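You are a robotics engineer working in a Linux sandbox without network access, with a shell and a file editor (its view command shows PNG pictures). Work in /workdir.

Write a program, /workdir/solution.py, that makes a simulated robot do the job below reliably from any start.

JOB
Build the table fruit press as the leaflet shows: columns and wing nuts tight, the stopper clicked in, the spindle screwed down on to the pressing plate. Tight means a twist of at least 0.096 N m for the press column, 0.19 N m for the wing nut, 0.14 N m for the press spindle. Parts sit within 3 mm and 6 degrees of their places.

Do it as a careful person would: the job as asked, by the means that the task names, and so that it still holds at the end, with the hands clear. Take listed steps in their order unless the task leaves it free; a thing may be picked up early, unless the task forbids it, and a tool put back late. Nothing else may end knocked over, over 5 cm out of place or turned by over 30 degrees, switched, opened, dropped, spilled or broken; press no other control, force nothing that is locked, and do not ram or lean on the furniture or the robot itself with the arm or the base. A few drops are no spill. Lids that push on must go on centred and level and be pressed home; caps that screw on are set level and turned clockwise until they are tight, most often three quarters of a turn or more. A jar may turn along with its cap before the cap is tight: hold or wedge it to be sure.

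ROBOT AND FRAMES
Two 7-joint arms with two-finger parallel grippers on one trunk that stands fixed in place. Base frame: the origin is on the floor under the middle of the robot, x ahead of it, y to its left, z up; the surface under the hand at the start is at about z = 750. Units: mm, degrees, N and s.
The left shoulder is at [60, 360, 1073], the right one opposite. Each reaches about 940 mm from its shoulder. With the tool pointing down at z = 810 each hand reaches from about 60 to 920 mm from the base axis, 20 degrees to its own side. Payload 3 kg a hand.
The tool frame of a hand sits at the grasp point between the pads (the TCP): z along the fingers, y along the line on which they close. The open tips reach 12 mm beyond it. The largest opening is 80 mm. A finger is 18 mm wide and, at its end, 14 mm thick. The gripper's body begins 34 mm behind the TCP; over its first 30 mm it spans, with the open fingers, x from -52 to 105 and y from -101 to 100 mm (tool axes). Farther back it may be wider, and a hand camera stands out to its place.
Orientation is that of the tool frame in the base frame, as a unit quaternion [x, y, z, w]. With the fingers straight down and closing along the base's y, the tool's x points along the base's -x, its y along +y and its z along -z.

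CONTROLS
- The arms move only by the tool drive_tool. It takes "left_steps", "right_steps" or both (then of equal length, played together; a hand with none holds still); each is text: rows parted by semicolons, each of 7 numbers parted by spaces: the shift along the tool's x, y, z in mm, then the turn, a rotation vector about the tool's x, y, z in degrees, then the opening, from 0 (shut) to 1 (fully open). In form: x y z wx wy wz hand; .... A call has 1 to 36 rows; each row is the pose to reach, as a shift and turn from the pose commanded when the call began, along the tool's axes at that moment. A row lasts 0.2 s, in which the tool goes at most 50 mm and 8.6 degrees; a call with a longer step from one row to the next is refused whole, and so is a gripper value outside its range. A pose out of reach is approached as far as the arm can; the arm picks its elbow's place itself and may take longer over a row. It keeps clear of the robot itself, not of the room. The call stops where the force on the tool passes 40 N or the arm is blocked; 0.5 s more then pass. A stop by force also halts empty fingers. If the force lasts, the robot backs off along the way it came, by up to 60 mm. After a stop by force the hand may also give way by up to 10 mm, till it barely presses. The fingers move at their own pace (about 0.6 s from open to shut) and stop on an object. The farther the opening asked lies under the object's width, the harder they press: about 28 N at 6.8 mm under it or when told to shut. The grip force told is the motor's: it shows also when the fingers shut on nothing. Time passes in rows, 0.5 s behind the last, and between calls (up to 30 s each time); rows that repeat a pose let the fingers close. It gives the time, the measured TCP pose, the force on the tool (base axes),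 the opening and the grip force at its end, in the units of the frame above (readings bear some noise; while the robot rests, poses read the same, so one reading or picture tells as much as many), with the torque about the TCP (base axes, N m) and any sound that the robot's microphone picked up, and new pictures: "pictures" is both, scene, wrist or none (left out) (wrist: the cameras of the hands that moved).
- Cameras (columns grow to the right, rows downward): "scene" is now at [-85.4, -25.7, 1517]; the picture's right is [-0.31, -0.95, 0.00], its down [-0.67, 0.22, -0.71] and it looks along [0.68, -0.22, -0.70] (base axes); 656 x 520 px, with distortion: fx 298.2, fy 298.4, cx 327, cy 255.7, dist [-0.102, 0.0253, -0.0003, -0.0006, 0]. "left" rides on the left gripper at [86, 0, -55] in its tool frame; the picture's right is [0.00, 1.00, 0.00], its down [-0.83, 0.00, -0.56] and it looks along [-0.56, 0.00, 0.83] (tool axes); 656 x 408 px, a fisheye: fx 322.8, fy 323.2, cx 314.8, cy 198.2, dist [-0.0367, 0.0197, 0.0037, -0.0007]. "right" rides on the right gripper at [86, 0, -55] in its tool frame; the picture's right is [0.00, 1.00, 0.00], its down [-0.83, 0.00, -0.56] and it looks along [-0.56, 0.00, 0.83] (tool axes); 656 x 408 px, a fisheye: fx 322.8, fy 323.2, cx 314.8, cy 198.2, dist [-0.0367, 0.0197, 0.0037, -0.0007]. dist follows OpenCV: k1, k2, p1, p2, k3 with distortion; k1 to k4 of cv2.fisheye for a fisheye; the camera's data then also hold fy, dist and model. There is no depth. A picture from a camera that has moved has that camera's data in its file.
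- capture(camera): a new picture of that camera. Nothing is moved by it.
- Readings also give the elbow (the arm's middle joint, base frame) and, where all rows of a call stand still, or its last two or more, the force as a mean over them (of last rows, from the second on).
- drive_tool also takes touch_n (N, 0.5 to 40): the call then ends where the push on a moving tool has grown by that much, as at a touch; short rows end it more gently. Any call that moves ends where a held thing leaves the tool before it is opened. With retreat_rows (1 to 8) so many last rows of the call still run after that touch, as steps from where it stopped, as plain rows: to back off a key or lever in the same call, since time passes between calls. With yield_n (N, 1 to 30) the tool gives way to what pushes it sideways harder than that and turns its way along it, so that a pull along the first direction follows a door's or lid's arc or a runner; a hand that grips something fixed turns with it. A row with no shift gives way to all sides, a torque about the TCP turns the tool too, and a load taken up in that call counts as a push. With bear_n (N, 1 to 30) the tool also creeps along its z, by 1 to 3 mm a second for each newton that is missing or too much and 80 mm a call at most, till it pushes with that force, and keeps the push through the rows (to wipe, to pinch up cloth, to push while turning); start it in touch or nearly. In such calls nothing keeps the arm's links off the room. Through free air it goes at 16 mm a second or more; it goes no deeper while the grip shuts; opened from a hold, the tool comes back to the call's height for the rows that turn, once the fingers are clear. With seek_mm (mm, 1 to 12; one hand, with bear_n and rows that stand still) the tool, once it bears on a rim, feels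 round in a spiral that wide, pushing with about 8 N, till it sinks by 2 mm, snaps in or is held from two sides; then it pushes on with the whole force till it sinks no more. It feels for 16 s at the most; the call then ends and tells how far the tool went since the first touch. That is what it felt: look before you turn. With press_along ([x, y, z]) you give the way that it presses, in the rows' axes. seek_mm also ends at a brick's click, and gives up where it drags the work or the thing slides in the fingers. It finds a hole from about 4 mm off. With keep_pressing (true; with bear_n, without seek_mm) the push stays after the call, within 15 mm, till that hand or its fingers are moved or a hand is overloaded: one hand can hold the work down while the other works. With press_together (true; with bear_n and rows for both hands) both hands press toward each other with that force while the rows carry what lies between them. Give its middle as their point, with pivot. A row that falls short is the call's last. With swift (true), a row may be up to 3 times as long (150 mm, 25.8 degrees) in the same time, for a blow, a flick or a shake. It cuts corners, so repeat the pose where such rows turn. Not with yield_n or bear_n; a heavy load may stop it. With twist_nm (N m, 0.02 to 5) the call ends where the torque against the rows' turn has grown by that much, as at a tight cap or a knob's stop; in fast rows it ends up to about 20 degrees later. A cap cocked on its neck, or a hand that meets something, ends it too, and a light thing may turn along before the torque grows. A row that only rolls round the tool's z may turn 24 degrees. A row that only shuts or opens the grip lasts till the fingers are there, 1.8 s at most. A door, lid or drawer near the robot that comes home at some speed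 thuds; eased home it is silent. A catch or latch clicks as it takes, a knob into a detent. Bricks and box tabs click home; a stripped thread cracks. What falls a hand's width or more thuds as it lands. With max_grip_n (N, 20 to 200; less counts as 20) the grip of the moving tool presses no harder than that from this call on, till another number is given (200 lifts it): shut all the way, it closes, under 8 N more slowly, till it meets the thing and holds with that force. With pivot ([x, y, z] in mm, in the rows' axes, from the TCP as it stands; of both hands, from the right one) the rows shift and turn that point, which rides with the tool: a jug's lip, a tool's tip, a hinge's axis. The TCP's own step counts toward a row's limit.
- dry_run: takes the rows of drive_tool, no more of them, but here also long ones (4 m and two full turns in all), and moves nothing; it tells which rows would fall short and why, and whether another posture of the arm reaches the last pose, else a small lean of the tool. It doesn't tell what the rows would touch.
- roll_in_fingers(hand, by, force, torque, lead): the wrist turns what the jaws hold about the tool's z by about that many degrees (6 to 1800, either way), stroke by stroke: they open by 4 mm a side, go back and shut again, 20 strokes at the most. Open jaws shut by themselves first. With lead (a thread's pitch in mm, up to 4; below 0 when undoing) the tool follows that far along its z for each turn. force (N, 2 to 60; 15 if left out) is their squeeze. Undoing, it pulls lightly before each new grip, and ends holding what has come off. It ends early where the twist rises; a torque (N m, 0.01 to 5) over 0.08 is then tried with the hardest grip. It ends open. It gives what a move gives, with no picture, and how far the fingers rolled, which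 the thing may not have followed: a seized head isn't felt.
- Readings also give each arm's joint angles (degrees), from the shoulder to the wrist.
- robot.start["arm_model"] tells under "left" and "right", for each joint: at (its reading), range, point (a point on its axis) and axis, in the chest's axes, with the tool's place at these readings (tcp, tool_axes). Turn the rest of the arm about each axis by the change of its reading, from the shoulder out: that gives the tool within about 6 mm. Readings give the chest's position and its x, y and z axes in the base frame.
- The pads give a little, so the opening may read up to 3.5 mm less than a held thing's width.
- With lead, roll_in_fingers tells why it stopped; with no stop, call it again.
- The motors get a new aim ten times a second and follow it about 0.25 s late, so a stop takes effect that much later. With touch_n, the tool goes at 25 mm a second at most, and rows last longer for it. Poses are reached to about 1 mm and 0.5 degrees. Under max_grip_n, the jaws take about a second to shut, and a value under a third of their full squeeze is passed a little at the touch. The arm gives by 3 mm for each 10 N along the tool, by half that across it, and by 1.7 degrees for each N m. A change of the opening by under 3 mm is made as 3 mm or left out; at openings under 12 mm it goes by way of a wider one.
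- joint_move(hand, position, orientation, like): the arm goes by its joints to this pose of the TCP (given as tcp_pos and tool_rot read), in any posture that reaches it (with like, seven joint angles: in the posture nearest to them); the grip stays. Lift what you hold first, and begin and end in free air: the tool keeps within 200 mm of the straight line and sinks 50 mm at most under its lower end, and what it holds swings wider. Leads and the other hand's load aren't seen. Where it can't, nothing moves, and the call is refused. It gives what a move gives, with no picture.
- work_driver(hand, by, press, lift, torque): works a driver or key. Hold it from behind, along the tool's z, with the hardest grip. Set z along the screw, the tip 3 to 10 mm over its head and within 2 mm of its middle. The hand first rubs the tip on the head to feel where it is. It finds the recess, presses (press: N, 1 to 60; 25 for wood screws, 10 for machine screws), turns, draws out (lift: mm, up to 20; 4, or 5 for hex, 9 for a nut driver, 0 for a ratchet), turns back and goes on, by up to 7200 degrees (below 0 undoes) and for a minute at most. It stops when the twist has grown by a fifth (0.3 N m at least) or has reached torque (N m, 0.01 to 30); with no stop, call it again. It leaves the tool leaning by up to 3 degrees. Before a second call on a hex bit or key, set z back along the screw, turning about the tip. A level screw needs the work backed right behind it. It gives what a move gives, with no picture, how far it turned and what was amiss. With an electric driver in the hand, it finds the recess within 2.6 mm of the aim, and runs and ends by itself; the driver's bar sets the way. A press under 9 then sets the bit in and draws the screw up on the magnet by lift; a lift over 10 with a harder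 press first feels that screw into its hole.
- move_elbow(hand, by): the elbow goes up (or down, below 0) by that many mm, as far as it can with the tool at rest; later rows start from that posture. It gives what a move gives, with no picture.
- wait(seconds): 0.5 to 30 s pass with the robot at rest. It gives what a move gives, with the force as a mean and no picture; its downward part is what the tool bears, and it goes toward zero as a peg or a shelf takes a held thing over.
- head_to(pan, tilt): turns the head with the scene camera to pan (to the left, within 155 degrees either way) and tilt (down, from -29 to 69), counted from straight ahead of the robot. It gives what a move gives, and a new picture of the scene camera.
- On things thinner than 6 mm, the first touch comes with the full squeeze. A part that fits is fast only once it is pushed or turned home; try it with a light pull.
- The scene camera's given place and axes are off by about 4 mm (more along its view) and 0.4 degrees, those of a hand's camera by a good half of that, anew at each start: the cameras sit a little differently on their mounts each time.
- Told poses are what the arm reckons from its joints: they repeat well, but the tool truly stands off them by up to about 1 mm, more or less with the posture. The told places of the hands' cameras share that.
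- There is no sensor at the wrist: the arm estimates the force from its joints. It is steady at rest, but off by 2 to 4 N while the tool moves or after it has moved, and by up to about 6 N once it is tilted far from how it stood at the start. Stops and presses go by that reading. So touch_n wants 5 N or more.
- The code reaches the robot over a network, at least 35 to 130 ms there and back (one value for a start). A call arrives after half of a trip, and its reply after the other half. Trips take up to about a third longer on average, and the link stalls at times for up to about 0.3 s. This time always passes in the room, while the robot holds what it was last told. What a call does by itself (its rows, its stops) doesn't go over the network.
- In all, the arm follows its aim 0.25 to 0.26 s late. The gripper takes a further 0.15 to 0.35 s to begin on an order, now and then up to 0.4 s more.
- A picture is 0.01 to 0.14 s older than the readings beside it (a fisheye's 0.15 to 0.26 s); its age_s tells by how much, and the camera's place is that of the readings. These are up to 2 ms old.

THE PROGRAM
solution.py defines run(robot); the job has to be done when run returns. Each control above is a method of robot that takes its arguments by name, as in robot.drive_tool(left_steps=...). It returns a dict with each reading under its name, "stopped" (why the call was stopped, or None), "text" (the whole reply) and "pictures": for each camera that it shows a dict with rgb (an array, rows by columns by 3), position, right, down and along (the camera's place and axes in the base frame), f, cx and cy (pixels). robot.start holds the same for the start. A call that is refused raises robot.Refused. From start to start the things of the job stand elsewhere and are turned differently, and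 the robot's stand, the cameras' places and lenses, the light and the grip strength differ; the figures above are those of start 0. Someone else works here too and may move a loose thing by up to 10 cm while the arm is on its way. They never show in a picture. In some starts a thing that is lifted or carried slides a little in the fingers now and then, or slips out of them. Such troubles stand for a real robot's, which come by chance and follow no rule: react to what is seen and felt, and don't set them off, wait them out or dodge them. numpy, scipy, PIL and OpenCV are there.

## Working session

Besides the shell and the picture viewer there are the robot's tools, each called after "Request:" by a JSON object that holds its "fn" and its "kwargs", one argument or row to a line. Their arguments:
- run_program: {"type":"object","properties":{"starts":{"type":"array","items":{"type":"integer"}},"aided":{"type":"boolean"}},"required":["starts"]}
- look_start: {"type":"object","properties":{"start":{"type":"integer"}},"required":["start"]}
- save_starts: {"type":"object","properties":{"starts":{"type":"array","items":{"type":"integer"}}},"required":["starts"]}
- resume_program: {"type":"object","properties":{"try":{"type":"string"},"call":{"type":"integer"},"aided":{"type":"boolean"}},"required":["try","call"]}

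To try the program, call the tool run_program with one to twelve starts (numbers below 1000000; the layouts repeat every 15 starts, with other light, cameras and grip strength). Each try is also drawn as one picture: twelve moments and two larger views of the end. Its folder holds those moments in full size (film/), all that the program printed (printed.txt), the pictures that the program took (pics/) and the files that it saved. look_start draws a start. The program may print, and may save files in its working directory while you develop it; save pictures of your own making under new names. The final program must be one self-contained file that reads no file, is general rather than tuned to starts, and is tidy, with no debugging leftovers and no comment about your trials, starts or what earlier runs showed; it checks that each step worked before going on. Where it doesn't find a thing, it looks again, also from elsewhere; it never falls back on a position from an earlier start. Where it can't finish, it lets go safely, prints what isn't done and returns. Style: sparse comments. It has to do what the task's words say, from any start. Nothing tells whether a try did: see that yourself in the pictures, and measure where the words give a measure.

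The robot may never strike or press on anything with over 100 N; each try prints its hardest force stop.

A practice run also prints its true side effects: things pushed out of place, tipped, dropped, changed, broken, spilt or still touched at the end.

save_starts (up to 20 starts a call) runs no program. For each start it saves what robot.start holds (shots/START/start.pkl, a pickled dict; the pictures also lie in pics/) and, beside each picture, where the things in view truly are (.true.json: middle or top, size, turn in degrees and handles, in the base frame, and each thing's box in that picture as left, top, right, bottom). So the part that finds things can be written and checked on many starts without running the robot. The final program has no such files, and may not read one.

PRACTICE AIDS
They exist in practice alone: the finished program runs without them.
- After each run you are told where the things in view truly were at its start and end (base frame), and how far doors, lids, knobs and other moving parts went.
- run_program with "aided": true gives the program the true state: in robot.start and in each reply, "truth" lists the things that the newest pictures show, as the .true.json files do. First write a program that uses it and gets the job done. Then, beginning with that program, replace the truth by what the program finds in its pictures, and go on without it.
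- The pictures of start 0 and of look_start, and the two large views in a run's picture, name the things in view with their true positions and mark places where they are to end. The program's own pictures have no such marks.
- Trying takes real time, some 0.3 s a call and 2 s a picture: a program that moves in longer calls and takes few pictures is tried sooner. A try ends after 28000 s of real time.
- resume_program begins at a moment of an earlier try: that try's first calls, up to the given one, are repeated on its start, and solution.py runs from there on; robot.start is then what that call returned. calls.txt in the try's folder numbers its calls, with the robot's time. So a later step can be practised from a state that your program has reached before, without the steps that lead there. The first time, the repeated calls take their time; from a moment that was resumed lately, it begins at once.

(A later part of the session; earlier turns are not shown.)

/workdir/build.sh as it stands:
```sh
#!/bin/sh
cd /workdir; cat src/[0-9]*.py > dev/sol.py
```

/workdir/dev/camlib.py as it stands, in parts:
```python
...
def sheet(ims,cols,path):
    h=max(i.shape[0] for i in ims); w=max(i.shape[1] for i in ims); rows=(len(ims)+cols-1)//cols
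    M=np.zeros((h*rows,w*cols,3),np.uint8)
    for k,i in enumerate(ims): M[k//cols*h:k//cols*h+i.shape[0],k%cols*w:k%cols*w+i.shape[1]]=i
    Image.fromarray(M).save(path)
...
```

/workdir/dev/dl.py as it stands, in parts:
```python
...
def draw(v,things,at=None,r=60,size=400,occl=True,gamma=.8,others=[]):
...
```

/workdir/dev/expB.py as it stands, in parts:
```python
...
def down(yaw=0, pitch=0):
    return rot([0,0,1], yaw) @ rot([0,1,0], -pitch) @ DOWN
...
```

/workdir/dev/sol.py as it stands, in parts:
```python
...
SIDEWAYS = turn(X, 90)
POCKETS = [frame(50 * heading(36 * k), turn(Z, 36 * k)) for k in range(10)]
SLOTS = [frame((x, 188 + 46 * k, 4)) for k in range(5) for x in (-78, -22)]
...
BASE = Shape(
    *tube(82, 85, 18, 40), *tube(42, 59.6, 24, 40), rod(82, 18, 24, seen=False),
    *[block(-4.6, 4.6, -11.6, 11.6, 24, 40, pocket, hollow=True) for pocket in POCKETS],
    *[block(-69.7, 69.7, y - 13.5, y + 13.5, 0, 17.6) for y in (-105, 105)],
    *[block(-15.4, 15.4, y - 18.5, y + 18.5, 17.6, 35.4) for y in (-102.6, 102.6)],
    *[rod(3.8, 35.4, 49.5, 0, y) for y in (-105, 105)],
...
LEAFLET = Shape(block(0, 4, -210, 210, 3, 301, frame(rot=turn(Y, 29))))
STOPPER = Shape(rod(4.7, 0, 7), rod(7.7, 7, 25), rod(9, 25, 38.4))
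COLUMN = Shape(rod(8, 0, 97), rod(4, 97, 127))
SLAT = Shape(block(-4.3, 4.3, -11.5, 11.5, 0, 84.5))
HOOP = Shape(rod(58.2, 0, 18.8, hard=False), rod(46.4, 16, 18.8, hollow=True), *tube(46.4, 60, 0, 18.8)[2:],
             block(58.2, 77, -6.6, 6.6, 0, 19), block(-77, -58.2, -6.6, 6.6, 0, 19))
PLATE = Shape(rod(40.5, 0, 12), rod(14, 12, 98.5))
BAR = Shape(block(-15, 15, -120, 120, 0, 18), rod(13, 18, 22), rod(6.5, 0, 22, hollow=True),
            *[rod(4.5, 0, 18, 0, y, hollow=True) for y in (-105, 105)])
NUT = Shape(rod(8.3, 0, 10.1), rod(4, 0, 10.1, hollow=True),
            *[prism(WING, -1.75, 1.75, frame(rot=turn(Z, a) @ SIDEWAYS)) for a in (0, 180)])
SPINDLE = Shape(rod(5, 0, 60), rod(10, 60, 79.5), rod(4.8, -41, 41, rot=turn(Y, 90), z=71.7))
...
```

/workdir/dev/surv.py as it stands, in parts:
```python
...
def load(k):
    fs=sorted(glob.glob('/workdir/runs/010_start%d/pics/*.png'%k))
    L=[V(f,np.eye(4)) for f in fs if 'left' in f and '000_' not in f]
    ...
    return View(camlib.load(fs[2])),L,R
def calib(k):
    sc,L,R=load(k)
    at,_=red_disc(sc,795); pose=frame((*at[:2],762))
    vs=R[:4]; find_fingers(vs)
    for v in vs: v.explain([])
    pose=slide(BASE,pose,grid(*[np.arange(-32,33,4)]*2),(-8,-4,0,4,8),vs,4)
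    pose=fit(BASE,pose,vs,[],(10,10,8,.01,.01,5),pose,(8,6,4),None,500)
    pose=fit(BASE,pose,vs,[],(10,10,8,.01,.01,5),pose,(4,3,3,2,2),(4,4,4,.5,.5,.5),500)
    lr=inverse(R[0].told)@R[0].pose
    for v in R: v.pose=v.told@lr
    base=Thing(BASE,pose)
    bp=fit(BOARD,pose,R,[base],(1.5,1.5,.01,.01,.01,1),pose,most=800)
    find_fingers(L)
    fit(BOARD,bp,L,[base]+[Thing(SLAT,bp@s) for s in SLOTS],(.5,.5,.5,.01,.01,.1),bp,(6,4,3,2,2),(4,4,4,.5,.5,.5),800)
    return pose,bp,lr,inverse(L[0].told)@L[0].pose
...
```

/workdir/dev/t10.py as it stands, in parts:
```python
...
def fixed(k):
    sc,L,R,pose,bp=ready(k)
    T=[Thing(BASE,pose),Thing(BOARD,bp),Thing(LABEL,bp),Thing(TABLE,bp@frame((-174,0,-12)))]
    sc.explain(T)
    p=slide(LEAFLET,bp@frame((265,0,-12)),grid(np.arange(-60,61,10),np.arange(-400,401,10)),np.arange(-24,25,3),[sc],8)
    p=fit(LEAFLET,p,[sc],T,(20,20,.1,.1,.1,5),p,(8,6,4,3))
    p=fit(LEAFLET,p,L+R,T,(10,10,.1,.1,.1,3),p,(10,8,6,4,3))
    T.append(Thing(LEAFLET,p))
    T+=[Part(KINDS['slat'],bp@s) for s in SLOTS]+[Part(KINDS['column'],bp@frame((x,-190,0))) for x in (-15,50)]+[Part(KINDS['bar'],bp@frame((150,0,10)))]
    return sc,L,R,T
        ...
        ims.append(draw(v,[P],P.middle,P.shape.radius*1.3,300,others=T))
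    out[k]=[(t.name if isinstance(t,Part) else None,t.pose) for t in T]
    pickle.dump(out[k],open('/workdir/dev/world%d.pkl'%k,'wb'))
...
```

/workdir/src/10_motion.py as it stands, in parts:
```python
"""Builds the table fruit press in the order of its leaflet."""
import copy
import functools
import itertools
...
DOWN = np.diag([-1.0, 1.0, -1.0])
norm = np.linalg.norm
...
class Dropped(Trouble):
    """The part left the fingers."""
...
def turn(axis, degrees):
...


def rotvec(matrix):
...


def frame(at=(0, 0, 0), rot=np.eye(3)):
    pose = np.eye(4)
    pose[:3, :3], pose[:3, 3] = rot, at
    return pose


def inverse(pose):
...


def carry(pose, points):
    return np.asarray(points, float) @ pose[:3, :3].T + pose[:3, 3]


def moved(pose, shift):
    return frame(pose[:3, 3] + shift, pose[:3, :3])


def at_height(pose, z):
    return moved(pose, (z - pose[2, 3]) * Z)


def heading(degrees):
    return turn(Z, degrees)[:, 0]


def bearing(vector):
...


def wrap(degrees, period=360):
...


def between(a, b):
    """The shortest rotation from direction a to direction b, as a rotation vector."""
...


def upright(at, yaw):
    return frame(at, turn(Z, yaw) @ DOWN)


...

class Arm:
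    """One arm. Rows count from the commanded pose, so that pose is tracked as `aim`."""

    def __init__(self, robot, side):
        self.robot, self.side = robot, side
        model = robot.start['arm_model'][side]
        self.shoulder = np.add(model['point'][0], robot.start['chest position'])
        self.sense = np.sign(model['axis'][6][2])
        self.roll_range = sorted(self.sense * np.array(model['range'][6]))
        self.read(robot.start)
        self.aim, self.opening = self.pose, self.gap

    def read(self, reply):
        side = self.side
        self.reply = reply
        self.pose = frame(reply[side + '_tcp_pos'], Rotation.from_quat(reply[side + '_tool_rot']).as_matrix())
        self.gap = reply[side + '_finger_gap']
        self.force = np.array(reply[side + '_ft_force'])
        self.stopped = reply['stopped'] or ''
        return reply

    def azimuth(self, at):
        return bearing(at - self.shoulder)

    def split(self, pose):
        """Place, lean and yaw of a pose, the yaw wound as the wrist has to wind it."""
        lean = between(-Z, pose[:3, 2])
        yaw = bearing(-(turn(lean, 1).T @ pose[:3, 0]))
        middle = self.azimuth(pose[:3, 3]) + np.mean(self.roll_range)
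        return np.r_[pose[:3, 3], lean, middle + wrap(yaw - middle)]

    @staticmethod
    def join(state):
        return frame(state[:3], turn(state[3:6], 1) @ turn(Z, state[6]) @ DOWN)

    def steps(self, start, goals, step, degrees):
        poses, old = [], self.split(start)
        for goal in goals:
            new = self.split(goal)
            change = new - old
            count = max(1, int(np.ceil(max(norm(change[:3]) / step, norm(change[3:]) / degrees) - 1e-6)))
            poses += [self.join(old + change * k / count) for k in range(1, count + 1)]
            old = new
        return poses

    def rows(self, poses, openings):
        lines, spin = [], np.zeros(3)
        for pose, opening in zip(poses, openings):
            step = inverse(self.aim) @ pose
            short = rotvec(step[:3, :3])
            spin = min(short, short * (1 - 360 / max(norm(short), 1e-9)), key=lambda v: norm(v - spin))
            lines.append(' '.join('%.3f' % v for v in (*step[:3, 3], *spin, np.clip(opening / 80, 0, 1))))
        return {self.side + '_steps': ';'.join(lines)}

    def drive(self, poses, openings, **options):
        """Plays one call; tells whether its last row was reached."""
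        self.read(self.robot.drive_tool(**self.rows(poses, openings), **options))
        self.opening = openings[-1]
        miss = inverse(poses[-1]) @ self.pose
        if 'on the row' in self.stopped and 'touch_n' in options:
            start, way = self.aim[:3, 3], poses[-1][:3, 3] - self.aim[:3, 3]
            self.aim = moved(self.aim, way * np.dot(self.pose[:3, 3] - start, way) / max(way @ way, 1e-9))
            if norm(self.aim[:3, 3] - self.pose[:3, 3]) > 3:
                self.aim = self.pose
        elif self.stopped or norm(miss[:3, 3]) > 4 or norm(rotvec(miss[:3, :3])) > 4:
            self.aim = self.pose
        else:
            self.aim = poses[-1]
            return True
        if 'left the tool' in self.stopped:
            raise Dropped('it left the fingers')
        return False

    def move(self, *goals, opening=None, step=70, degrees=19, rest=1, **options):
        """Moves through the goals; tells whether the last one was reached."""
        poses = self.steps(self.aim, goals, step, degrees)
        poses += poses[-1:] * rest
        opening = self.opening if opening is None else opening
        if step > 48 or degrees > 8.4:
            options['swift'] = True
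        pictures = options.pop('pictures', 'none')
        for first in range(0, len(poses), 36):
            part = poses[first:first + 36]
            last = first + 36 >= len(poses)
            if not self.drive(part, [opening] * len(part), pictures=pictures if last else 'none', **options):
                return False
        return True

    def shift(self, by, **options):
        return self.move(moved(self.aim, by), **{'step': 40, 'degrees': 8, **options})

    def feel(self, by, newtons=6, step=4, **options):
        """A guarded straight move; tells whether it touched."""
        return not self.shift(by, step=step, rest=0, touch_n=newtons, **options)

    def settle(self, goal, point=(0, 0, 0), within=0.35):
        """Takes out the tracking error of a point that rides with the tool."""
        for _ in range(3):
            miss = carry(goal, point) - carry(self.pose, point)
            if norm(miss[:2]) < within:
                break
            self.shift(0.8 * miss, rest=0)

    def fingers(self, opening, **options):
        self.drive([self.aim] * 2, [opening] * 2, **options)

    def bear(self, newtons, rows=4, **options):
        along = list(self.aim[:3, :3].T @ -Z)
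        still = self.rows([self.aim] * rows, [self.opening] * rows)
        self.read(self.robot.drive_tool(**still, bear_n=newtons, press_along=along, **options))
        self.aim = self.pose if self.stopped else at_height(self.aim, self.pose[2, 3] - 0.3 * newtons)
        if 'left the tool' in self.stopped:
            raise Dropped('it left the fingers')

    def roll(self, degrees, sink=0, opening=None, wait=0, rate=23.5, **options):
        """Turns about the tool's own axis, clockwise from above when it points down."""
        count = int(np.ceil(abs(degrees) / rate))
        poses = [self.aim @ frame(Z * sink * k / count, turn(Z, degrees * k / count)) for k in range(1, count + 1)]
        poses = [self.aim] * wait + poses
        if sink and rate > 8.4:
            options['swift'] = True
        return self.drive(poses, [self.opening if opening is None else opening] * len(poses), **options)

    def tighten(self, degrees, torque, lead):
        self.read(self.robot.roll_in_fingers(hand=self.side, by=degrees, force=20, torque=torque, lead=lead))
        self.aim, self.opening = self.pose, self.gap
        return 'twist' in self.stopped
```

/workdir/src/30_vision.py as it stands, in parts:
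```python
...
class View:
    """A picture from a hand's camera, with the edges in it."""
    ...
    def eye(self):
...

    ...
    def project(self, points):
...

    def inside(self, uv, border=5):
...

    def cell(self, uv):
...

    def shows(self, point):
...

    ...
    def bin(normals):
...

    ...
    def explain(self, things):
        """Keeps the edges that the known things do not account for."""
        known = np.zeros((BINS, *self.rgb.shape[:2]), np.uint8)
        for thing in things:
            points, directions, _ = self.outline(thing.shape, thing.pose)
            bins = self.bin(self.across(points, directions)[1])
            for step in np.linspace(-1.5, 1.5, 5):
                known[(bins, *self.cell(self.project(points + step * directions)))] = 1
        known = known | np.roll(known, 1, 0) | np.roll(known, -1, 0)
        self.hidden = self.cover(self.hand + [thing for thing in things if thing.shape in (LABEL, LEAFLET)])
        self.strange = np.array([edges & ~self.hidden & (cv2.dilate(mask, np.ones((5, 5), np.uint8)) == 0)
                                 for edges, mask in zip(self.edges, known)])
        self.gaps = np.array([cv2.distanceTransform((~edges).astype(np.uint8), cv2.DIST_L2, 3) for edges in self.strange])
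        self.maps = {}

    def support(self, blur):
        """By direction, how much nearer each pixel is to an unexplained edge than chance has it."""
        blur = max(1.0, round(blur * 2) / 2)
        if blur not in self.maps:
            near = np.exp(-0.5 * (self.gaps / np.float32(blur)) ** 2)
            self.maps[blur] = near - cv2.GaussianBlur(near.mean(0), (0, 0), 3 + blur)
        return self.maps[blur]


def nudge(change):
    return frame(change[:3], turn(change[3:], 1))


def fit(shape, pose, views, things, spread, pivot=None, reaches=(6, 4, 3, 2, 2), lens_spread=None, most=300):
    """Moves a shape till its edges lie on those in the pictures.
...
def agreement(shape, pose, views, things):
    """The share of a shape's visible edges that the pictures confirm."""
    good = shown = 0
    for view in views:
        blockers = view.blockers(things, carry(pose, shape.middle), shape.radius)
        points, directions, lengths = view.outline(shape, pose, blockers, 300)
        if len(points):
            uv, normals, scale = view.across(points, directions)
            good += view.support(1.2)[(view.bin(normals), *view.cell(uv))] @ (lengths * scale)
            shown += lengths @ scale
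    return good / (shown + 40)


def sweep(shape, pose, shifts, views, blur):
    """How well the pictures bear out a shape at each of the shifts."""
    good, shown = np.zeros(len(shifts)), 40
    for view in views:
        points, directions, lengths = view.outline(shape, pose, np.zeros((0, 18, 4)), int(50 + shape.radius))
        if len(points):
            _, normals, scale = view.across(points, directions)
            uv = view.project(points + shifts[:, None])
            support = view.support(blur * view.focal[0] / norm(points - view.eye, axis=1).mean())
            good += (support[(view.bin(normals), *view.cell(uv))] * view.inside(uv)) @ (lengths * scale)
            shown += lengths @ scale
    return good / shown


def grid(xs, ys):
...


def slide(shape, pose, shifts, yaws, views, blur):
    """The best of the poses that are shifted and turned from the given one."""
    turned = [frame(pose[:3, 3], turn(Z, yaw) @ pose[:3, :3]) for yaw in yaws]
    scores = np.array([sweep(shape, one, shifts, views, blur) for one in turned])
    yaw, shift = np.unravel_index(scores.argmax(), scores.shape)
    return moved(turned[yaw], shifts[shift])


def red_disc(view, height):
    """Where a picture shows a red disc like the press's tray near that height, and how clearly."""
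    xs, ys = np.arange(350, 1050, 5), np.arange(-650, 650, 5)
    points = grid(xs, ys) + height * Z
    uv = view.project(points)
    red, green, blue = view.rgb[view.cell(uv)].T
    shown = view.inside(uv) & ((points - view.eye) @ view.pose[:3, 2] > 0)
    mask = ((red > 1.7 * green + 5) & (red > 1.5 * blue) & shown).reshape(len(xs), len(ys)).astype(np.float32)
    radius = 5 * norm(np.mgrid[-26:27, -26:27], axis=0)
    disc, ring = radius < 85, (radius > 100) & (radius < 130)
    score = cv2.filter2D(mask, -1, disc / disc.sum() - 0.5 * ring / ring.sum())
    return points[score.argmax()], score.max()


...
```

```bash
cd /workdir; cp -r src dev/src_ctx4; python - <<'E'
import re
p='src/10_motion.py'; s=open(p).read()
s=s.replace("import copy\nimport functools","import collections\nimport functools")
s=s.replace('''def frame(at=''','''def dot(a, b):
    return (a * b).sum(-1)


def unit(vectors):
    return vectors / np.maximum(norm(vectors, axis=-1, keepdims=True), 1e-9)


def frame(at=''',1)
s=s.replace('''def carry(pose, points):
    return np.asarray(points, float) @ pose[:3, :3].T + pose[:3, 3]
''','''def carry(pose, points):
    """Points given in a pose's frame, or in that of each of many poses."""
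    if pose.ndim > 2:
        return points @ pose[:, :3, :3].transpose(0, 2, 1) + pose[:, None, :3, 3]
    return np.asarray(points, float) @ pose[:3, :3].T + pose[:3, 3]


def nudge(change):
    return frame(change[:3], turn(change[3:], 1))


def spun(pose, axis, degrees, about=(0, 0, 0)):
    """A pose turned about a line that is given in its own frame."""
    return pose @ frame(about, turn(axis, degrees)) @ frame(np.negative(about))
''')
s=s.replace('''def upright(at, yaw):''','''def tilt(pose):
    return norm(between(pose[:3, 2], Z))


def upright(at, yaw):''')
a=s.index('class Arm:')
s=s[:a]+'''class Arm:
    """One arm. Rows count from the commanded pose, so that pose is tracked as `aim`.

    `load` is the part in the fingers, `hold` its pose in the tool's frame, `lens` the camera's mounting error.
    """

    def __init__(self, robot, side):
        self.robot, self.side = robot, side
        model = robot.start['arm_model'][side]
        self.shoulder = np.add(model['point'][0], robot.start['chest position'])
        self.mid_roll = np.sign(model['axis'][6][2]) * np.mean(model['range'][6])
        self.load = self.hold = self.grasp = None
        self.lens, self.clicked = np.eye(4), False
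        self.read(robot.start)
        self.aim, self.opening = self.pose, self.gap

    def read(self, reply):
        side = self.side
        self.pose = frame(reply[side + '_tcp_pos'], Rotation.from_quat(reply[side + '_tool_rot']).as_matrix())
        self.gap = reply[side + '_finger_gap']
        self.swivel = reply[side + '_joint angles'][2]
        self.stopped = reply['stopped'] or ''
        self.clicked |= any(sound in str(reply.get('heard')) for sound in ('snap', 'click'))

    def view(self):
        return View(self.robot.capture(camera=self.side)['pictures'][self.side], self.lens, self.gap)

    def posture(self, poses):
        """With the elbow up: the wrist's distance, its outward bend, its roll from the middle, and points in the arm."""
        x, y, z, at = np.moveaxis(poses[..., :3, :], -1, 0)
        hub = at - 207 * z - self.shoulder
        wrist = hub - 88 * unit(hub - dot(hub, z)[..., None] * z)
        far, out = norm(wrist, axis=-1), unit(wrist * [1, 1, 0])

        def sloping(angle):
            return out * np.cos(angle)[..., None] + Z * np.sin(angle)[..., None]

        slope = np.arcsin(wrist[..., 2] / far) - np.arccos(np.clip((far ** 2 + 393 ** 2 - 327 ** 2) / (786 * far), -1, 1))
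        bend = np.degrees(np.arcsin(dot(z, sloping(slope + np.radians(78)))))
        forearm = sloping(np.maximum(slope - np.radians(12), np.arctan2(z[..., 2], dot(z, out)) + np.radians(15)))
        roll = wrap(np.degrees(np.arctan2(-dot(forearm, y), -dot(forearm, x))) - self.mid_roll)
        points = np.stack([hub + 60 * z, hub, wrist, wrist - 110 * sloping(slope), wrist - 220 * sloping(slope)], -2)
        return far, bend, roll, points + self.shoulder

    def in_reach(self, pose):
        return moved(pose, 1.1 * max(0, self.posture(pose)[0] - 713) * unit((self.shoulder - pose[:3, 3]) * [1, 1, 0]))

    def split(self, pose):
        """Place, lean and yaw of a pose, the yaw wound as the wrist has to wind it."""
        lean = between(-Z, pose[:3, 2])
        yaw = bearing(-(turn(lean, 1).T @ pose[:3, 0]))
        wound = bearing(pose[:3, 3] - self.shoulder) + self.mid_roll + self.posture(pose)[2]
        return np.r_[pose[:3, 3], lean, wound + wrap(yaw - wound)]

    def steps(self, start, goals, step, degrees):
        poses, old = [], self.split(start)
        for goal in goals:
            new = self.split(goal)
            change = new - old
            count = max(1, int(np.ceil(max(norm(change[:3]) / step, norm(change[3:]) / degrees) - 1e-6)))
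            states = [old + change * k / count for k in range(1, count + 1)]
            poses += [frame(state[:3], turn(state[3:6], 1) @ turn(Z, state[6]) @ DOWN) for state in states]
            old = new
        return poses

    def rows(self, poses, openings):
        lines, spin = [], np.zeros(3)
        for pose, opening in zip(poses, openings):
            step = inverse(self.aim) @ pose
            short = rotvec(step[:3, :3])
            spin = min(short, short * (1 - 360 / max(norm(short), 1e-9)), key=lambda v: norm(v - spin))
            lines.append(' '.join('%.3f' % v for v in (*step[:3, 3], *spin, np.clip(opening / 80, 0, 1))))
        return {self.side + '_steps': ';'.join(lines)}

    def can_pass(self, goals):
        poses = self.steps(self.aim, goals, 200, 40)
        try:
            return 'fall short' not in self.robot.dry_run(**self.rows(poses, [self.opening] * len(poses)))['text']
        except self.robot.Refused:
            return True

    def check_load(self):
        if self.load and self.opening == 0 and ('left the tool' in self.stopped or self.gap < 0.4 * self.grasp.width):
            raise Dropped('it left the fingers')

    def drive(self, poses, openings, **options):
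        """Plays rows; tells whether the last one was reached."""
        if len(poses) > 36:
            return self.drive(poses[:30], openings[:30], **options) and self.drive(poses[30:], openings[30:], **options)
        self.read(self.robot.drive_tool(**self.rows(poses, openings), **options))
        self.opening = openings[-1]
        miss = inverse(poses[-1]) @ self.pose
        reached = not self.stopped and norm(miss[:3, 3]) < 4 and norm(rotvec(miss[:3, :3])) < 4
        if 'on the row' in self.stopped and 'touch_n' in options:
            start, way = self.aim[:3, 3], unit(poses[-1][:3, 3] - self.aim[:3, 3])
            self.aim = moved(self.aim, way * dot(self.pose[:3, 3] - start, way))
        else:
            self.aim = poses[-1] if reached else self.pose
        self.check_load()
        return reached

    def move(self, goal, step=20, rest=0, **options):
        poses = self.steps(self.aim, [goal], step, 8) + [goal] * rest
        return self.drive(poses, [self.opening] * len(poses), **options)

    def shift(self, by, **options):
        return self.move(moved(self.aim, by), **options)

    def feel(self, by, newtons=6):
        """A guarded straight move; tells whether it touched."""
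        return not self.shift(by, step=4.5, touch_n=newtons)

    def settle(self, goal, point=(0, 0, 0), within=0.3):
        """Takes out the tracking error of a point that rides with the tool."""
        for _ in range(3):
            miss = carry(goal, point) - carry(self.pose, point)
            if norm(miss * [1, 1, 0.5]) < within:
                break
            self.shift(0.8 * miss)

    def fingers(self, opening):
        self.drive([self.aim] * 2, [opening] * 2)

    def bear(self, newtons, **options):
        along = [float(v) for v in self.aim[:3, :3].T @ -Z]
        still = self.rows([self.aim] * 4, [self.opening] * 4)
        self.read(self.robot.drive_tool(**still, bear_n=newtons, press_along=along, **options))
        self.aim = self.pose if self.stopped else at_height(self.aim, self.pose[2, 3] - 0.3 * newtons)
        self.check_load()

    def rolled(self, start, degrees, sink, rate):
        """Rows that turn about the tool's own axis, clockwise from above when it points down."""
        count = int(np.ceil(abs(degrees) / rate))
        return [start @ frame(Z * sink * k / count, turn(Z, degrees * k / count)) for k in range(1, count + 1)]

    def tighten(self, degrees, torque, lead):
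        self.read(self.robot.roll_in_fingers(hand=self.side, by=degrees, force=20, torque=torque, lead=lead))
        self.aim, self.opening = self.pose, self.gap
        return 'twist' in self.stopped

    def raise_elbow(self):
        if abs(self.swivel) > 35:
            self.read(self.robot.move_elbow(hand=self.side, by=300))
            self.aim = self.pose
'''
open(p,'w').write(s)

p='src/30_vision.py'; s=open(p).read()
s=s.replace('''def nudge(change):
    return frame(change[:3], turn(change[3:], 1))


''','')
s=s.replace('''        self.gaps = np.array([cv2.distanceTransform((~edges).astype(np.uint8), cv2.DIST_L2, 3) for edges in self.strange])
        self.maps = {}
''','''        gaps = np.array([cv2.distanceTransform((~edges).astype(np.uint8), cv2.DIST_L2, 3) for edges in self.strange])
        self.gaps, self.maps = np.minimum(8 * gaps + 0.5, 255).astype(np.uint8), {}
''')
s=s.replace('''        """By direction, how much nearer each pixel is to an unexplained edge than chance has it."""
        blur = max(1.0, round(blur * 2) / 2)
        if blur not in self.maps:
            near = np.exp(-0.5 * (self.gaps / np.float32(blur)) ** 2)
            self.maps[blur] = near - cv2.GaussianBlur(near.mean(0), (0, 0), 3 + blur)
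''','''        """By direction, how much nearer each pixel is to an unexplained edge than chance has it, in percent."""
        blur = 1.4 ** max(0, round(np.log(blur) / np.log(1.4)))
        if blur not in self.maps:
            near = np.round(100 * np.exp(-0.5 * (np.arange(256) / 8 / blur) ** 2)).astype(np.int8)[self.gaps]
            self.maps[blur] = near - cv2.GaussianBlur(near.mean(0, np.float32), (0, 0), 3 + blur).astype(np.int8)
''')
s=s.replace("good += view.support(1.2)[(view.bin(normals), *view.cell(uv))] @ (lengths * scale)","good += view.support(1)[(view.bin(normals), *view.cell(uv))] @ (lengths * scale) / 100")
s=s.replace("* view.inside(uv)) @ (lengths * scale)\n","* view.inside(uv)) @ (lengths * scale) / 100\n")
s=s.replace("def sweep(shape, pose, shifts, views, blur):","def sweep(shape, pose, shifts, views, blur, most=None):")
s=s.replace("np.zeros((0, 18, 4)), int(50 + shape.radius))","np.zeros((0, 18, 4)), most or int(50 + shape.radius))")
a=s.index('def slide('); b=s.index('def red_disc')
s=s[:a]+'''def slide(shape, poses, shifts, views, blur):
    """The best of the poses, at the best of the shifts."""
    scores = np.array([sweep(shape, pose, shifts, views, blur, 250) for pose in poses])
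    pose, shift = np.unravel_index(scores.argmax(), scores.shape)
    return moved(poses[pose], shifts[shift])


def refit(shape, pose, views, things, spread, pivot, rivals, shifts):
    """Fits a shape from where it should be and from the best rival pose. Gives the agreement and the pose."""
    for view in views:
        view.explain(things)
    found = [fit(shape, start, views, things, spread, pivot, (5, 3, 2, 2))
             for start in (pose, slide(shape, rivals, shifts, views, 0.8))]
    scores = [agreement(shape, one, views, things) for one in found]
    best = int(scores[1] > scores[0] + 0.03)
    return scores[best], found[best]


'''+s[b:]
open(p,'w').write(s)
E
cat > src/35_world.py <<'E'


# ---------------------------------------------------------------- the kit

class Grip:
    """Where the middle of the pads meets a part. With no `axis` they may close from any side of it.

    A `rough` grip serves only to lay the part down elsewhere.
    """

    def __init__(self, point, axis, width, cost=0.0, rough=False):
        self.point, self.axis, self.width = np.array(point, float), axis, width
        self.cost, self.rough = cost, rough


class Thread:
    """How far a part sinks and turns till it is tight, and how the fingers get back past its wings."""

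    def __init__(self, travel, degrees, stroke, opening, lift=0):
        self.travel, self.degrees, self.stroke, self.opening, self.lift = travel, degrees, stroke, opening, lift


class Kind:
    """A kind of part.

    `rests` are the ways in which it can lie, each with the turn after which it looks the same. `seats` are its
    places on the base and `stands` those on the board, each with the depth by which it enters them.
    """

    def __init__(self, name, shape, rests, grips, seats, stands=(), rounded=False, thread=None, least=0.24):
        self.name, self.shape, self.rests, self.grips = name, shape, rests, grips
        self.seats, self.stands, self.rounded, self.thread, self.least = seats, stands, rounded, thread, least


class Part(Thing):
    def __init__(self, kind, pose=None):
        super().__init__(kind.shape, pose)
        self.kind, self.in_stand = kind, pose is not None
        self.seat, self.done, self.last_seen = None, False, None


LEVEL = np.eye(3)
PINS = [frame((x, -190, 0)) for x in (-15, 50)]
RISERS = frame((150, 0, 10))
KINDS = {kind.name: kind for kind in (
    Kind('stopper', STOPPER, [(turn(X, 86), 360), (turn(X, 180), 0)],
         [Grip((0, 0, 31.5), None, 17.5), Grip((0, 0, 34), None, 17.5, 0.4), Grip((0, 0, 36), None, 17.5, 1.2),
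          Grip((0, 0, 24), None, 17, 1, rough=True), Grip((0, 0, 13), None, 15.4, 1, rough=True),
          Grip((0, 0, 19.2), Z, 38.4, 2, rough=True)],
         seats=[(frame((-71, 0, 18.5)), 5.8)], stands=[(frame((-90, -190, 5.3)), 7)], rounded=True),
    Kind('column', COLUMN, [(LEVEL, 0), (SIDEWAYS, 360)],
         [Grip((0, 0, 94), None, 15.7), Grip((0, 0, 75), None, 15.7, rough=True)],
         seats=[(frame((0, y, 40)), 9.5) for y in (-105, 105)], stands=[(pin, 8) for pin in PINS],
         rounded=True, thread=Thread(4.5, 1100, 300, 25), least=0.18),
    Kind('slat', SLAT, [(turn(Y, 90), 180), (SIDEWAYS, 180), (LEVEL, 180)],
         [Grip((0, 0, 78), X, 8.4), Grip((0, 0, 72), Y, 22.6, 1, rough=True), Grip((0, 0, 66), X, 8.4, 1, rough=True)],
         seats=[(moved(pocket, 24 * Z), 16) for pocket in POCKETS], stands=[(slot, 13.5) for slot in SLOTS]),
    Kind('hoop', HOOP, [(LEVEL, 180)],
         [Grip((x, 0, 13), Y, 13.6) for x in (-70, 70)]
         + [Grip(53 * heading(a) + 13 * Z, heading(a), 13, 2, rough=True) for a in (45, 90, 135, 225, 270, 315)],
         seats=[(frame((0, 0, 93)), 16)], least=0.3),
    Kind('plate', PLATE, [(LEVEL, 0), (turn(X, 107), 360)],
         [Grip((0, 0, 84), None, 27.8), Grip((0, 0, 90), None, 27.8, 0.5), Grip((0, 0, 55), None, 27.8, 1, rough=True)],
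         seats=[(frame((0, 0, 24)), 16)], rounded=True, least=0.3),
    Kind('bar', BAR, [(LEVEL, 180), (turn(Y, 90), 360)],
         [Grip((0, 0, 13), X, 30), Grip((0, 25, 9), Z, 18, 2, rough=True)],
         seats=[(frame((0, 0, 133)), 30)]),
    Kind('nut', NUT, [(LEVEL, 180), (turn(X, 124), 360)],
         [Grip((0, 0, 10.7), Y, 16.1), Grip((0, 0, 15), X, 38.4, 1, rough=True)]
         + [Grip((x, 0, 17), Y, 3.5, 3, rough=True) for x in (-17, 17)],
         seats=[(frame((0, y, 157.7)), 5.3) for y in (-105, 105)], thread=Thread(6.7, 2190, 180, 45)),
    Kind('spindle', SPINDLE, [(turn(X, 86), 360)],
         [Grip((0, 0, 72), Y, 19.5), Grip((0, 0, 44), None, 11.5, rough=True),
          Grip((0, 0, 38), None, 11.5, 0.7, rough=True), Grip((0, 0, 69.7), Z, 19.5, 3, rough=True)],
         seats=[(frame((0, 0, 136)), 19)], stands=[(frame((-15, -305, 1)), 25)], thread=Thread(13, 1300, 180, 32, 22)))}


# ---------------------------------------------------------------- the table top

@functools.lru_cache(100)
def footprint(shape, pose_bytes):
    """The top of a shape at each millimetre, as pieces of a height map."""
    pose, patches = np.frombuffer(pose_bytes).reshape(4, 4), []
    for points, planes in zip(shape.pieces, shape.planes @ inverse(pose)):
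        cells = carry(pose, points)[:, :2] - Relief.CORNER
        low = np.clip(cells.min(0) - 5, 0, Relief.SIZE).astype(int)
        high = np.clip(cells.max(0) + 6, 0, Relief.SIZE).astype(int)
        x, y = (np.arange(low[k], high[k], dtype=np.float32) + Relief.CORNER[k] for k in (0, 1))
        top, bottom = np.inf, -np.inf
        for a, b, c, d in np.unique(planes, axis=0).tolist():
            level = -(a * x[:, None] + b * y + d) / (c if abs(c) > 1e-4 else 1e-4)
            top, bottom = (np.minimum(top, level), bottom) if c > -1e-4 else (top, np.maximum(bottom, level))
        patches.append((np.s_[low[0]:high[0], low[1]:high[1]], np.where(top >= bottom, top, 0)))
    return patches


class Relief:
    """A height map of things, which can be read with the things widened or narrowed."""
    CORNER, SIZE = (300, -900), (900, 1800)

    def __init__(self, things):
        self.maps = {0: np.zeros(self.SIZE, np.float32)}
        for thing in things:
            for cells, top in footprint(thing.shape, thing.pose.tobytes()):
                np.maximum(self.maps[0][cells], top, out=self.maps[0][cells])

    def height(self, points, widen=0):
        if widen not in self.maps:
            form = cv2.MORPH_ELLIPSE if abs(widen) < 10 else cv2.MORPH_RECT
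            kernel = cv2.getStructuringElement(form, (2 * abs(widen) + 1,) * 2)
            self.maps[widen] = (cv2.dilate if widen > 0 else cv2.erode)(self.maps[0], kernel)
        return self.maps[widen][tuple(np.clip(points[..., k] - self.CORNER[k] + 0.5, 0, self.SIZE[k] - 1).astype(int)
                                      for k in (0, 1))]

    def rise(self, points, widen=0):
        """How far the points have to rise to be clear."""
        return (self.height(points, widen) - points[..., 2]).max(-1)


def oddness(views, points):
    """How thickly unexplained edges lie about each point, in the views that show it."""
    levels = []
    for view in views:
        uv, distance = view.project(points), norm(points - view.eye, axis=1)
        shown = view.inside(uv, 12) & ~view.hidden[view.cell(uv)] & (distance < 480)
        dense = cv2.GaussianBlur(view.strange.any(0).astype(np.float32), (0, 0), 9)
        levels.append(np.where(shown, np.minimum(dense[view.cell(uv)], 0.1), np.nan))
    count = np.isfinite(levels).sum(0)
    return (np.nansum(np.sqrt(levels), 0) / (count + 0.5)) ** 2


def guesses(kind, at, views, ground):
    """Likely poses of a part near a point, resting on the ground, the best first, and whether that is uneven."""
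    shape, found = kind.shape, []
    step = 1.2 + shape.radius / 17
    shifts = grid(*[step * np.arange(-7, 8)] * 2)
    around = np.array([heading(a) for a in range(0, 360, 30)])
    slope = np.clip(ground.height(at + 0.8 * shape.radius * around), at[2] - 14, at[2] + 14) @ around
    leans = [LEVEL]
    if norm(slope) > 8:
        leans += [turn(unit(np.cross(slope, Z)), share * np.degrees(12 / shape.radius)) for share in (0.4, 0.8, 1.2)]
    for (rest, period), lean in itertools.product(kind.rests, leans):
        for yaw in range(0, max(period, 1), 12):
            rot = lean @ turn(Z, yaw) @ rest
            pose = frame(at - rot @ shape.middle, rot)
            points = carry(pose, shape.points[::len(shape.points) // 80 + 1])
            rise = ground.rise(points + shifts[:, None], -3)
            scores = sweep(shape, moved(pose, np.median(rise) * Z), shifts + np.outer(rise - np.median(rise), Z),
                           views, 0.7 * step)
            best = scores.argmax()
            found.append((scores[best], moved(pose, shifts[best] + rise[best] * Z)))
    return sorted(found, key=lambda guess: -guess[0]), len(leans) > 1


def polish(kind, pose, views, things, uneven):
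    """Fits a resting part from a rough pose. Gives the agreement and the pose."""
    shape, lean = kind.shape, 8 if uneven else 1
    spread = (4, 4, 3 if uneven else 1, lean, lean, 10)
    pose = fit(shape, pose, views, things, spread, reaches=(7, 5, 4, 3))
    if not kind.rounded:
        pose = slide(shape, [spun(pose, Z, a) for a in range(0, 180, 5)], np.zeros((1, 3)), views, 1.2)
    pose = fit(shape, pose, views, things, spread, reaches=(4, 3, 2, 2))
    taken = any(norm(carry(pose, shape.middle) - thing.middle) < 9 for thing in things if thing.shape is shape)
    return 0 if taken else agreement(shape, pose, views, things), pose


def locate(kind, views, things, near=None, reach=1000, hint=None):
    """How well the views show a part that is not among the things, and in which pose."""
    for view in views:
        view.explain(things)
    shape = kind.shape
    best = (0, None) if hint is None else polish(kind, hint, views, things, True)
    ground = Relief([thing for thing in things if not isinstance(thing, Part)])
    points = grid(np.arange(310, 1150, 5), np.arange(-890, 890, 5))
    points[:, 2] = ground.height(points, 6)
    points = points[(points[:, 2] > 0) & (Relief([t for t in things if t.shape is LEAFLET]).height(points) == 0)]
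    if near is not None:
        points = points[norm((points - near)[:, :2], axis=1) < reach]
    heat = oddness(views, points + 8 * Z)
    for _ in range(10):
        if not len(heat) or heat.max() < 0.004 or best[0] > kind.least + 0.09:
            break
        at = points[heat.argmax()]
        for _ in range(3):
            close = norm((points - at)[:, :2], axis=1) < 1.2 * shape.radius
            at = heat[close] ** 2 @ points[close] / (heat[close] ** 2).sum()
        heat[heat.argmax()] = 0
        heat[norm((points - at)[:, :2], axis=1) < 8 + 0.6 * shape.radius] = 0
        at[2] = ground.height(at)
        sharp = sorted((view for view in views if view.shows(at + 8 * Z)), key=lambda view: norm(view.eye - at))[:4]
        likely, uneven = guesses(kind, at, sharp, ground)
        for score, pose in likely[:4]:
            if score > 0.5 * kind.least:
                best = max(best, polish(kind, pose, sharp, things, uneven), key=lambda one: one[0])
    return best
E
sh build.sh
python - <<'E'
import re
s=open('/workdir/dev/surv.py').read()
s=s.replace("slide(BASE,pose,grid(*[np.arange(-32,33,4)]*2),(-8,-4,0,4,8),vs,4)","slide(BASE,[spun(pose,Z,a) for a in (-8,-4,0,4,8)],grid(*[np.arange(-32,33,4)]*2),vs,4)")
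open('/workdir/dev/surv.py','w').write(s)
s=open('/workdir/dev/t10.py').read()
s=s.replace("slide(LEAFLET,bp@frame((265,0,-12)),grid(np.arange(-60,61,10),np.arange(-400,401,10)),np.arange(-24,25,3),[sc],8)","slide(LEAFLET,[spun(bp@frame((265,0,-12)),Z,a) for a in range(-24,25,3)],grid(np.arange(-60,61,10),np.arange(-400,401,10)),[sc],8)").replace("t.name if","t.kind.name if")
open('/workdir/dev/t10.py','w').write(s)
E
time python dev/t10.py 1 5 9 12 13
```

```text
1 leaflet [262.24 -35.2  -12.03]
   hoop 0.52 [815.9  263.7  771.91] tilt 2 [(array([ 0.1 , -0.7 , -0.91]), 0)] 2.8s
   plate 0.58 [ 700.05 -491.77  805.93] tilt 14 [(array([-1.05, -0.23,  1.07]), 15)] 4.6s
   spindle 0.39 [ 481.95 -436.49  766.05] tilt 77 [] 4.8s
   stopper 0.20 [564.62 126.01 786.96] tilt 86 [(array([ 237.38, -357.01,  -16.96]), 85)] 4.5s
   nut 0.33 [ 677.63 -310.75  770.51] tilt 0 [] 1.2s
   nut 0.39 [ 743.19 -300.42  770.17] tilt 0 [] 1.2s
5 leaflet [268.37 110.7  -11.96]
   hoop 0.48 [826.38 233.88 771.28] tilt 1 [(array([ 0.62, -0.88, -0.28]), 0)] 2.8s
   plate 0.51 [ 911.45 -511.19  809.89] tilt 0 [(array([-0.45, -0.81,  1.11]), 0)] 7.5s
   spindle 0.32 [ 890.92 -356.09  770.57] tilt 88 [] 12.9s
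   stopper 0.36 [ 750.75 -529.37  770.4 ] tilt 86 [(array([ 0.25,  0.37, -0.4 ]), 85)] 3.3s
   nut 0.35 [ 601.54 -481.48  769.44] tilt 2 [] 3.8s
   nut 0.20 [ 571.04 -377.89  763.62] tilt 64 [] 12.1s
9 leaflet [245.6  118.83 -12.07]
   hoop 0.60 [689.61 172.62 771.69] tilt 1 [(array([ 0.39,  0.38, -0.69]), 0)] 2.1s
   plate 0.59 [ 650.33 -593.16  805.21] tilt 14 [(array([-0.33,  1.16,  1.79]), 15)] 7.2s
   spindle 0.34 [ 760.46 -539.37  767.41] tilt 82 [] 11.8s
   stopper 0.36 [ 509.56 -454.17  770.4 ] tilt 86 [(array([ 0.44,  0.17, -0.4 ]), 85)] 1.9s
   nut 0.36 [ 490.85 -253.57  771.47] tilt 1 [] 2.1s
   nut 0.39 [ 770.54 -395.7   770.56] tilt 0 [] 1.2s
12 leaflet [263.41 -41.11 -11.95]
   hoop 0.53 [752.78 245.22 773.34] tilt 1 [(array([-0.78, -0.22, -2.34]), 0)] 2.1s
   plate 0.47 [ 793.03 -281.39  809.54] tilt 0 [(array([-0.03,  1.39,  1.46]), 0)] 4.2s
   spindle 0.35 [ 502.43 -290.76  771.88] tilt 87 [] 2.4s
   stopper 0.25 [842.12 -49.15 755.25] tilt 53 [(array([-17.12,  -0.85,  11.75]), 125)] 5.2s
   nut 0.41 [ 572.93 -437.53  771.18] tilt 0 [] 1.3s
   nut 0.39 [ 703.77 -304.51  769.81] tilt 0 [] 1.2s
13 leaflet [278.2   88.76 -12.03]
   hoop 0.43 [838.12 384.59 768.71] tilt 8 [(array([-0.12,  0.41, -0.71]), 9)] 2.8s
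   plate 0.60 [ 658.36 -411.47  809.27] tilt 0 [(array([-0.36,  1.47,  1.73]), 0)] 4.1s
   spindle 0.41 [ 848.87 -166.48  771.33] tilt 85 [] 3.3s
   stopper 0.35 [514.32  67.09 757.94] tilt 81 [(array([ 1.68, -1.09,  0.06]), 85)] 2.4s
   nut 0.31 [ 791.33 -260.43  771.4 ] tilt 0 [] 11.0s
   nut 0.26 [ 518.83 -279.74  756.62] tilt 125 [] 10.6s
real	2m27.010s
user	2m23.894s
sys	0m1.025s
```

```bash
cd /workdir; cat > dev/t14.py <<'E'
from t10 import *
ims=[]
for k,at in ((1,(802,-231,770)),(5,(571,-378,760)),(12,(825,-50,767))):
    sc,L,R,T=fixed(k); at=np.array(at,float)
    for v in R: v.explain(T)
    vs=sorted([v for v in R if v.shows(at)],key=lambda v:norm(v.eye-at))[:6]
    print(k,[int(norm(v.eye-at)) for v in vs],oddness(R,at[None]))
    row=[draw(v,T[:2],at,45,260,others=T) for v in vs]
    ims+=row+[np.zeros((10,10,3),np.uint8)]*(6-len(row))
sheet(ims,6,'/workdir/v.png')
E
python dev/t14.py
```

```text
1 [320, 329, 359] [0.04]
5 [321, 327, 336, 339, 386, 387] [0.08]
12 [322, 337, 394, 463] [0.06]
```

View /workdir/v.png

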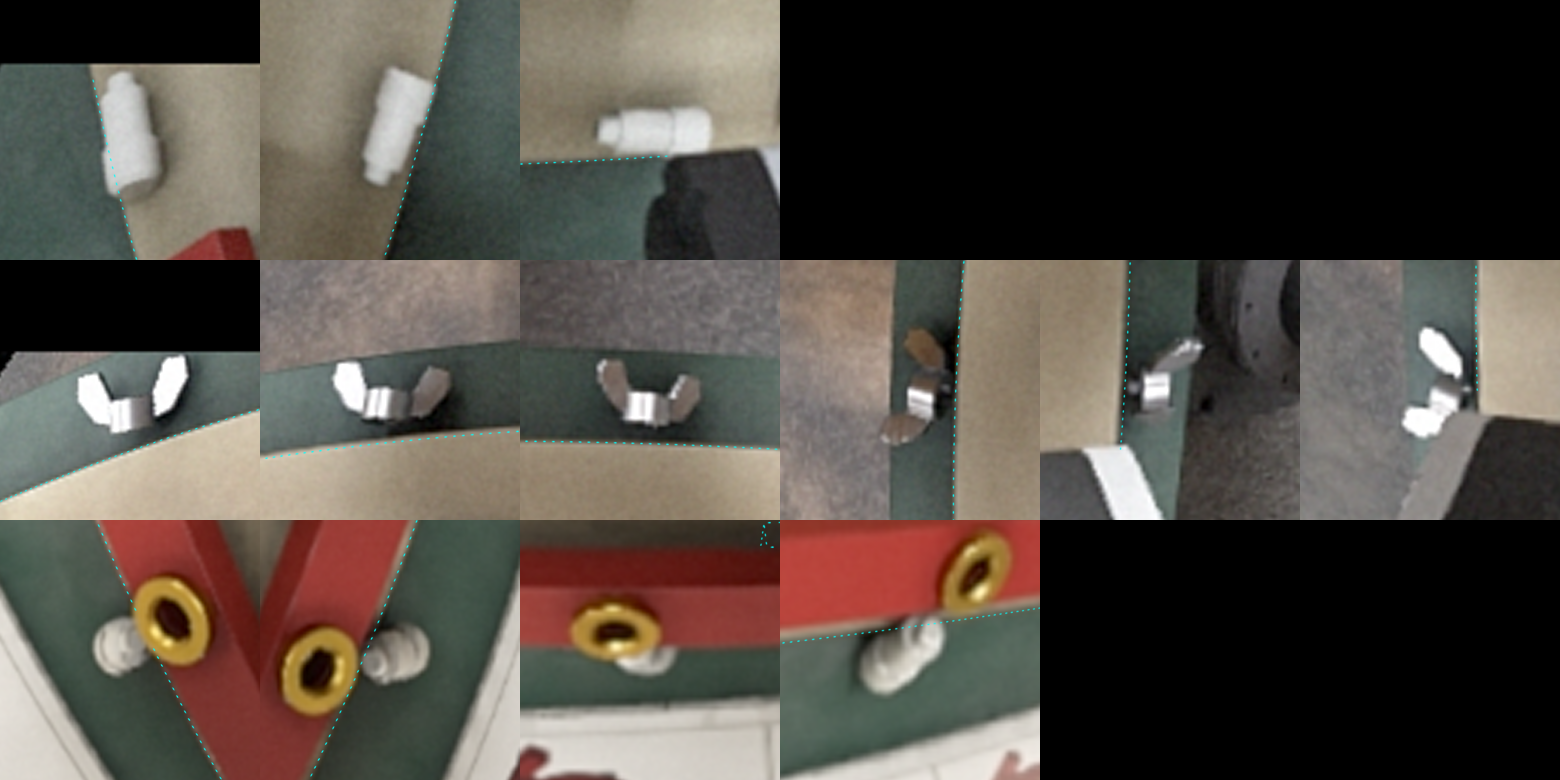

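```bash
cd /workdir; cat > dev/t15.py <<'E'
from t10 import *
ims=[]
for k in (1,12):
    sc,L,R,T=fixed(k)
    W=pickle.load(open('dev/world%d.pkl'%k,'rb'))
    T+=[Part(KINDS[n],p) for n,p in W if n in('hoop','plate','spindle')]
    for v in R: v.explain(T)
    ground=Relief(T[:5]); xs,ys=np.arange(400,1000,2),np.arange(-700,400,2)
    P=grid(xs,ys); P[:,2]=ground.height(P,6)
    h=oddness(R,P+8*Z)*(P[:,2]>0)
    im=np.clip(h.reshape(len(xs),len(ys))[::-1,::-1]/.08,0,1)
    ims.append(cv2.applyColorMap((255*im).astype(np.uint8),cv2.COLORMAP_JET)[...,::-1].copy())
    v=R[2]; a=v.rgb.astype(np.uint8).copy(); a[v.strange.any(0)]=(0,255,255); ims.append(a)
sheet(ims,2,'/workdir/v.png')
E
python dev/t15.py
```

```text
(no output)
```

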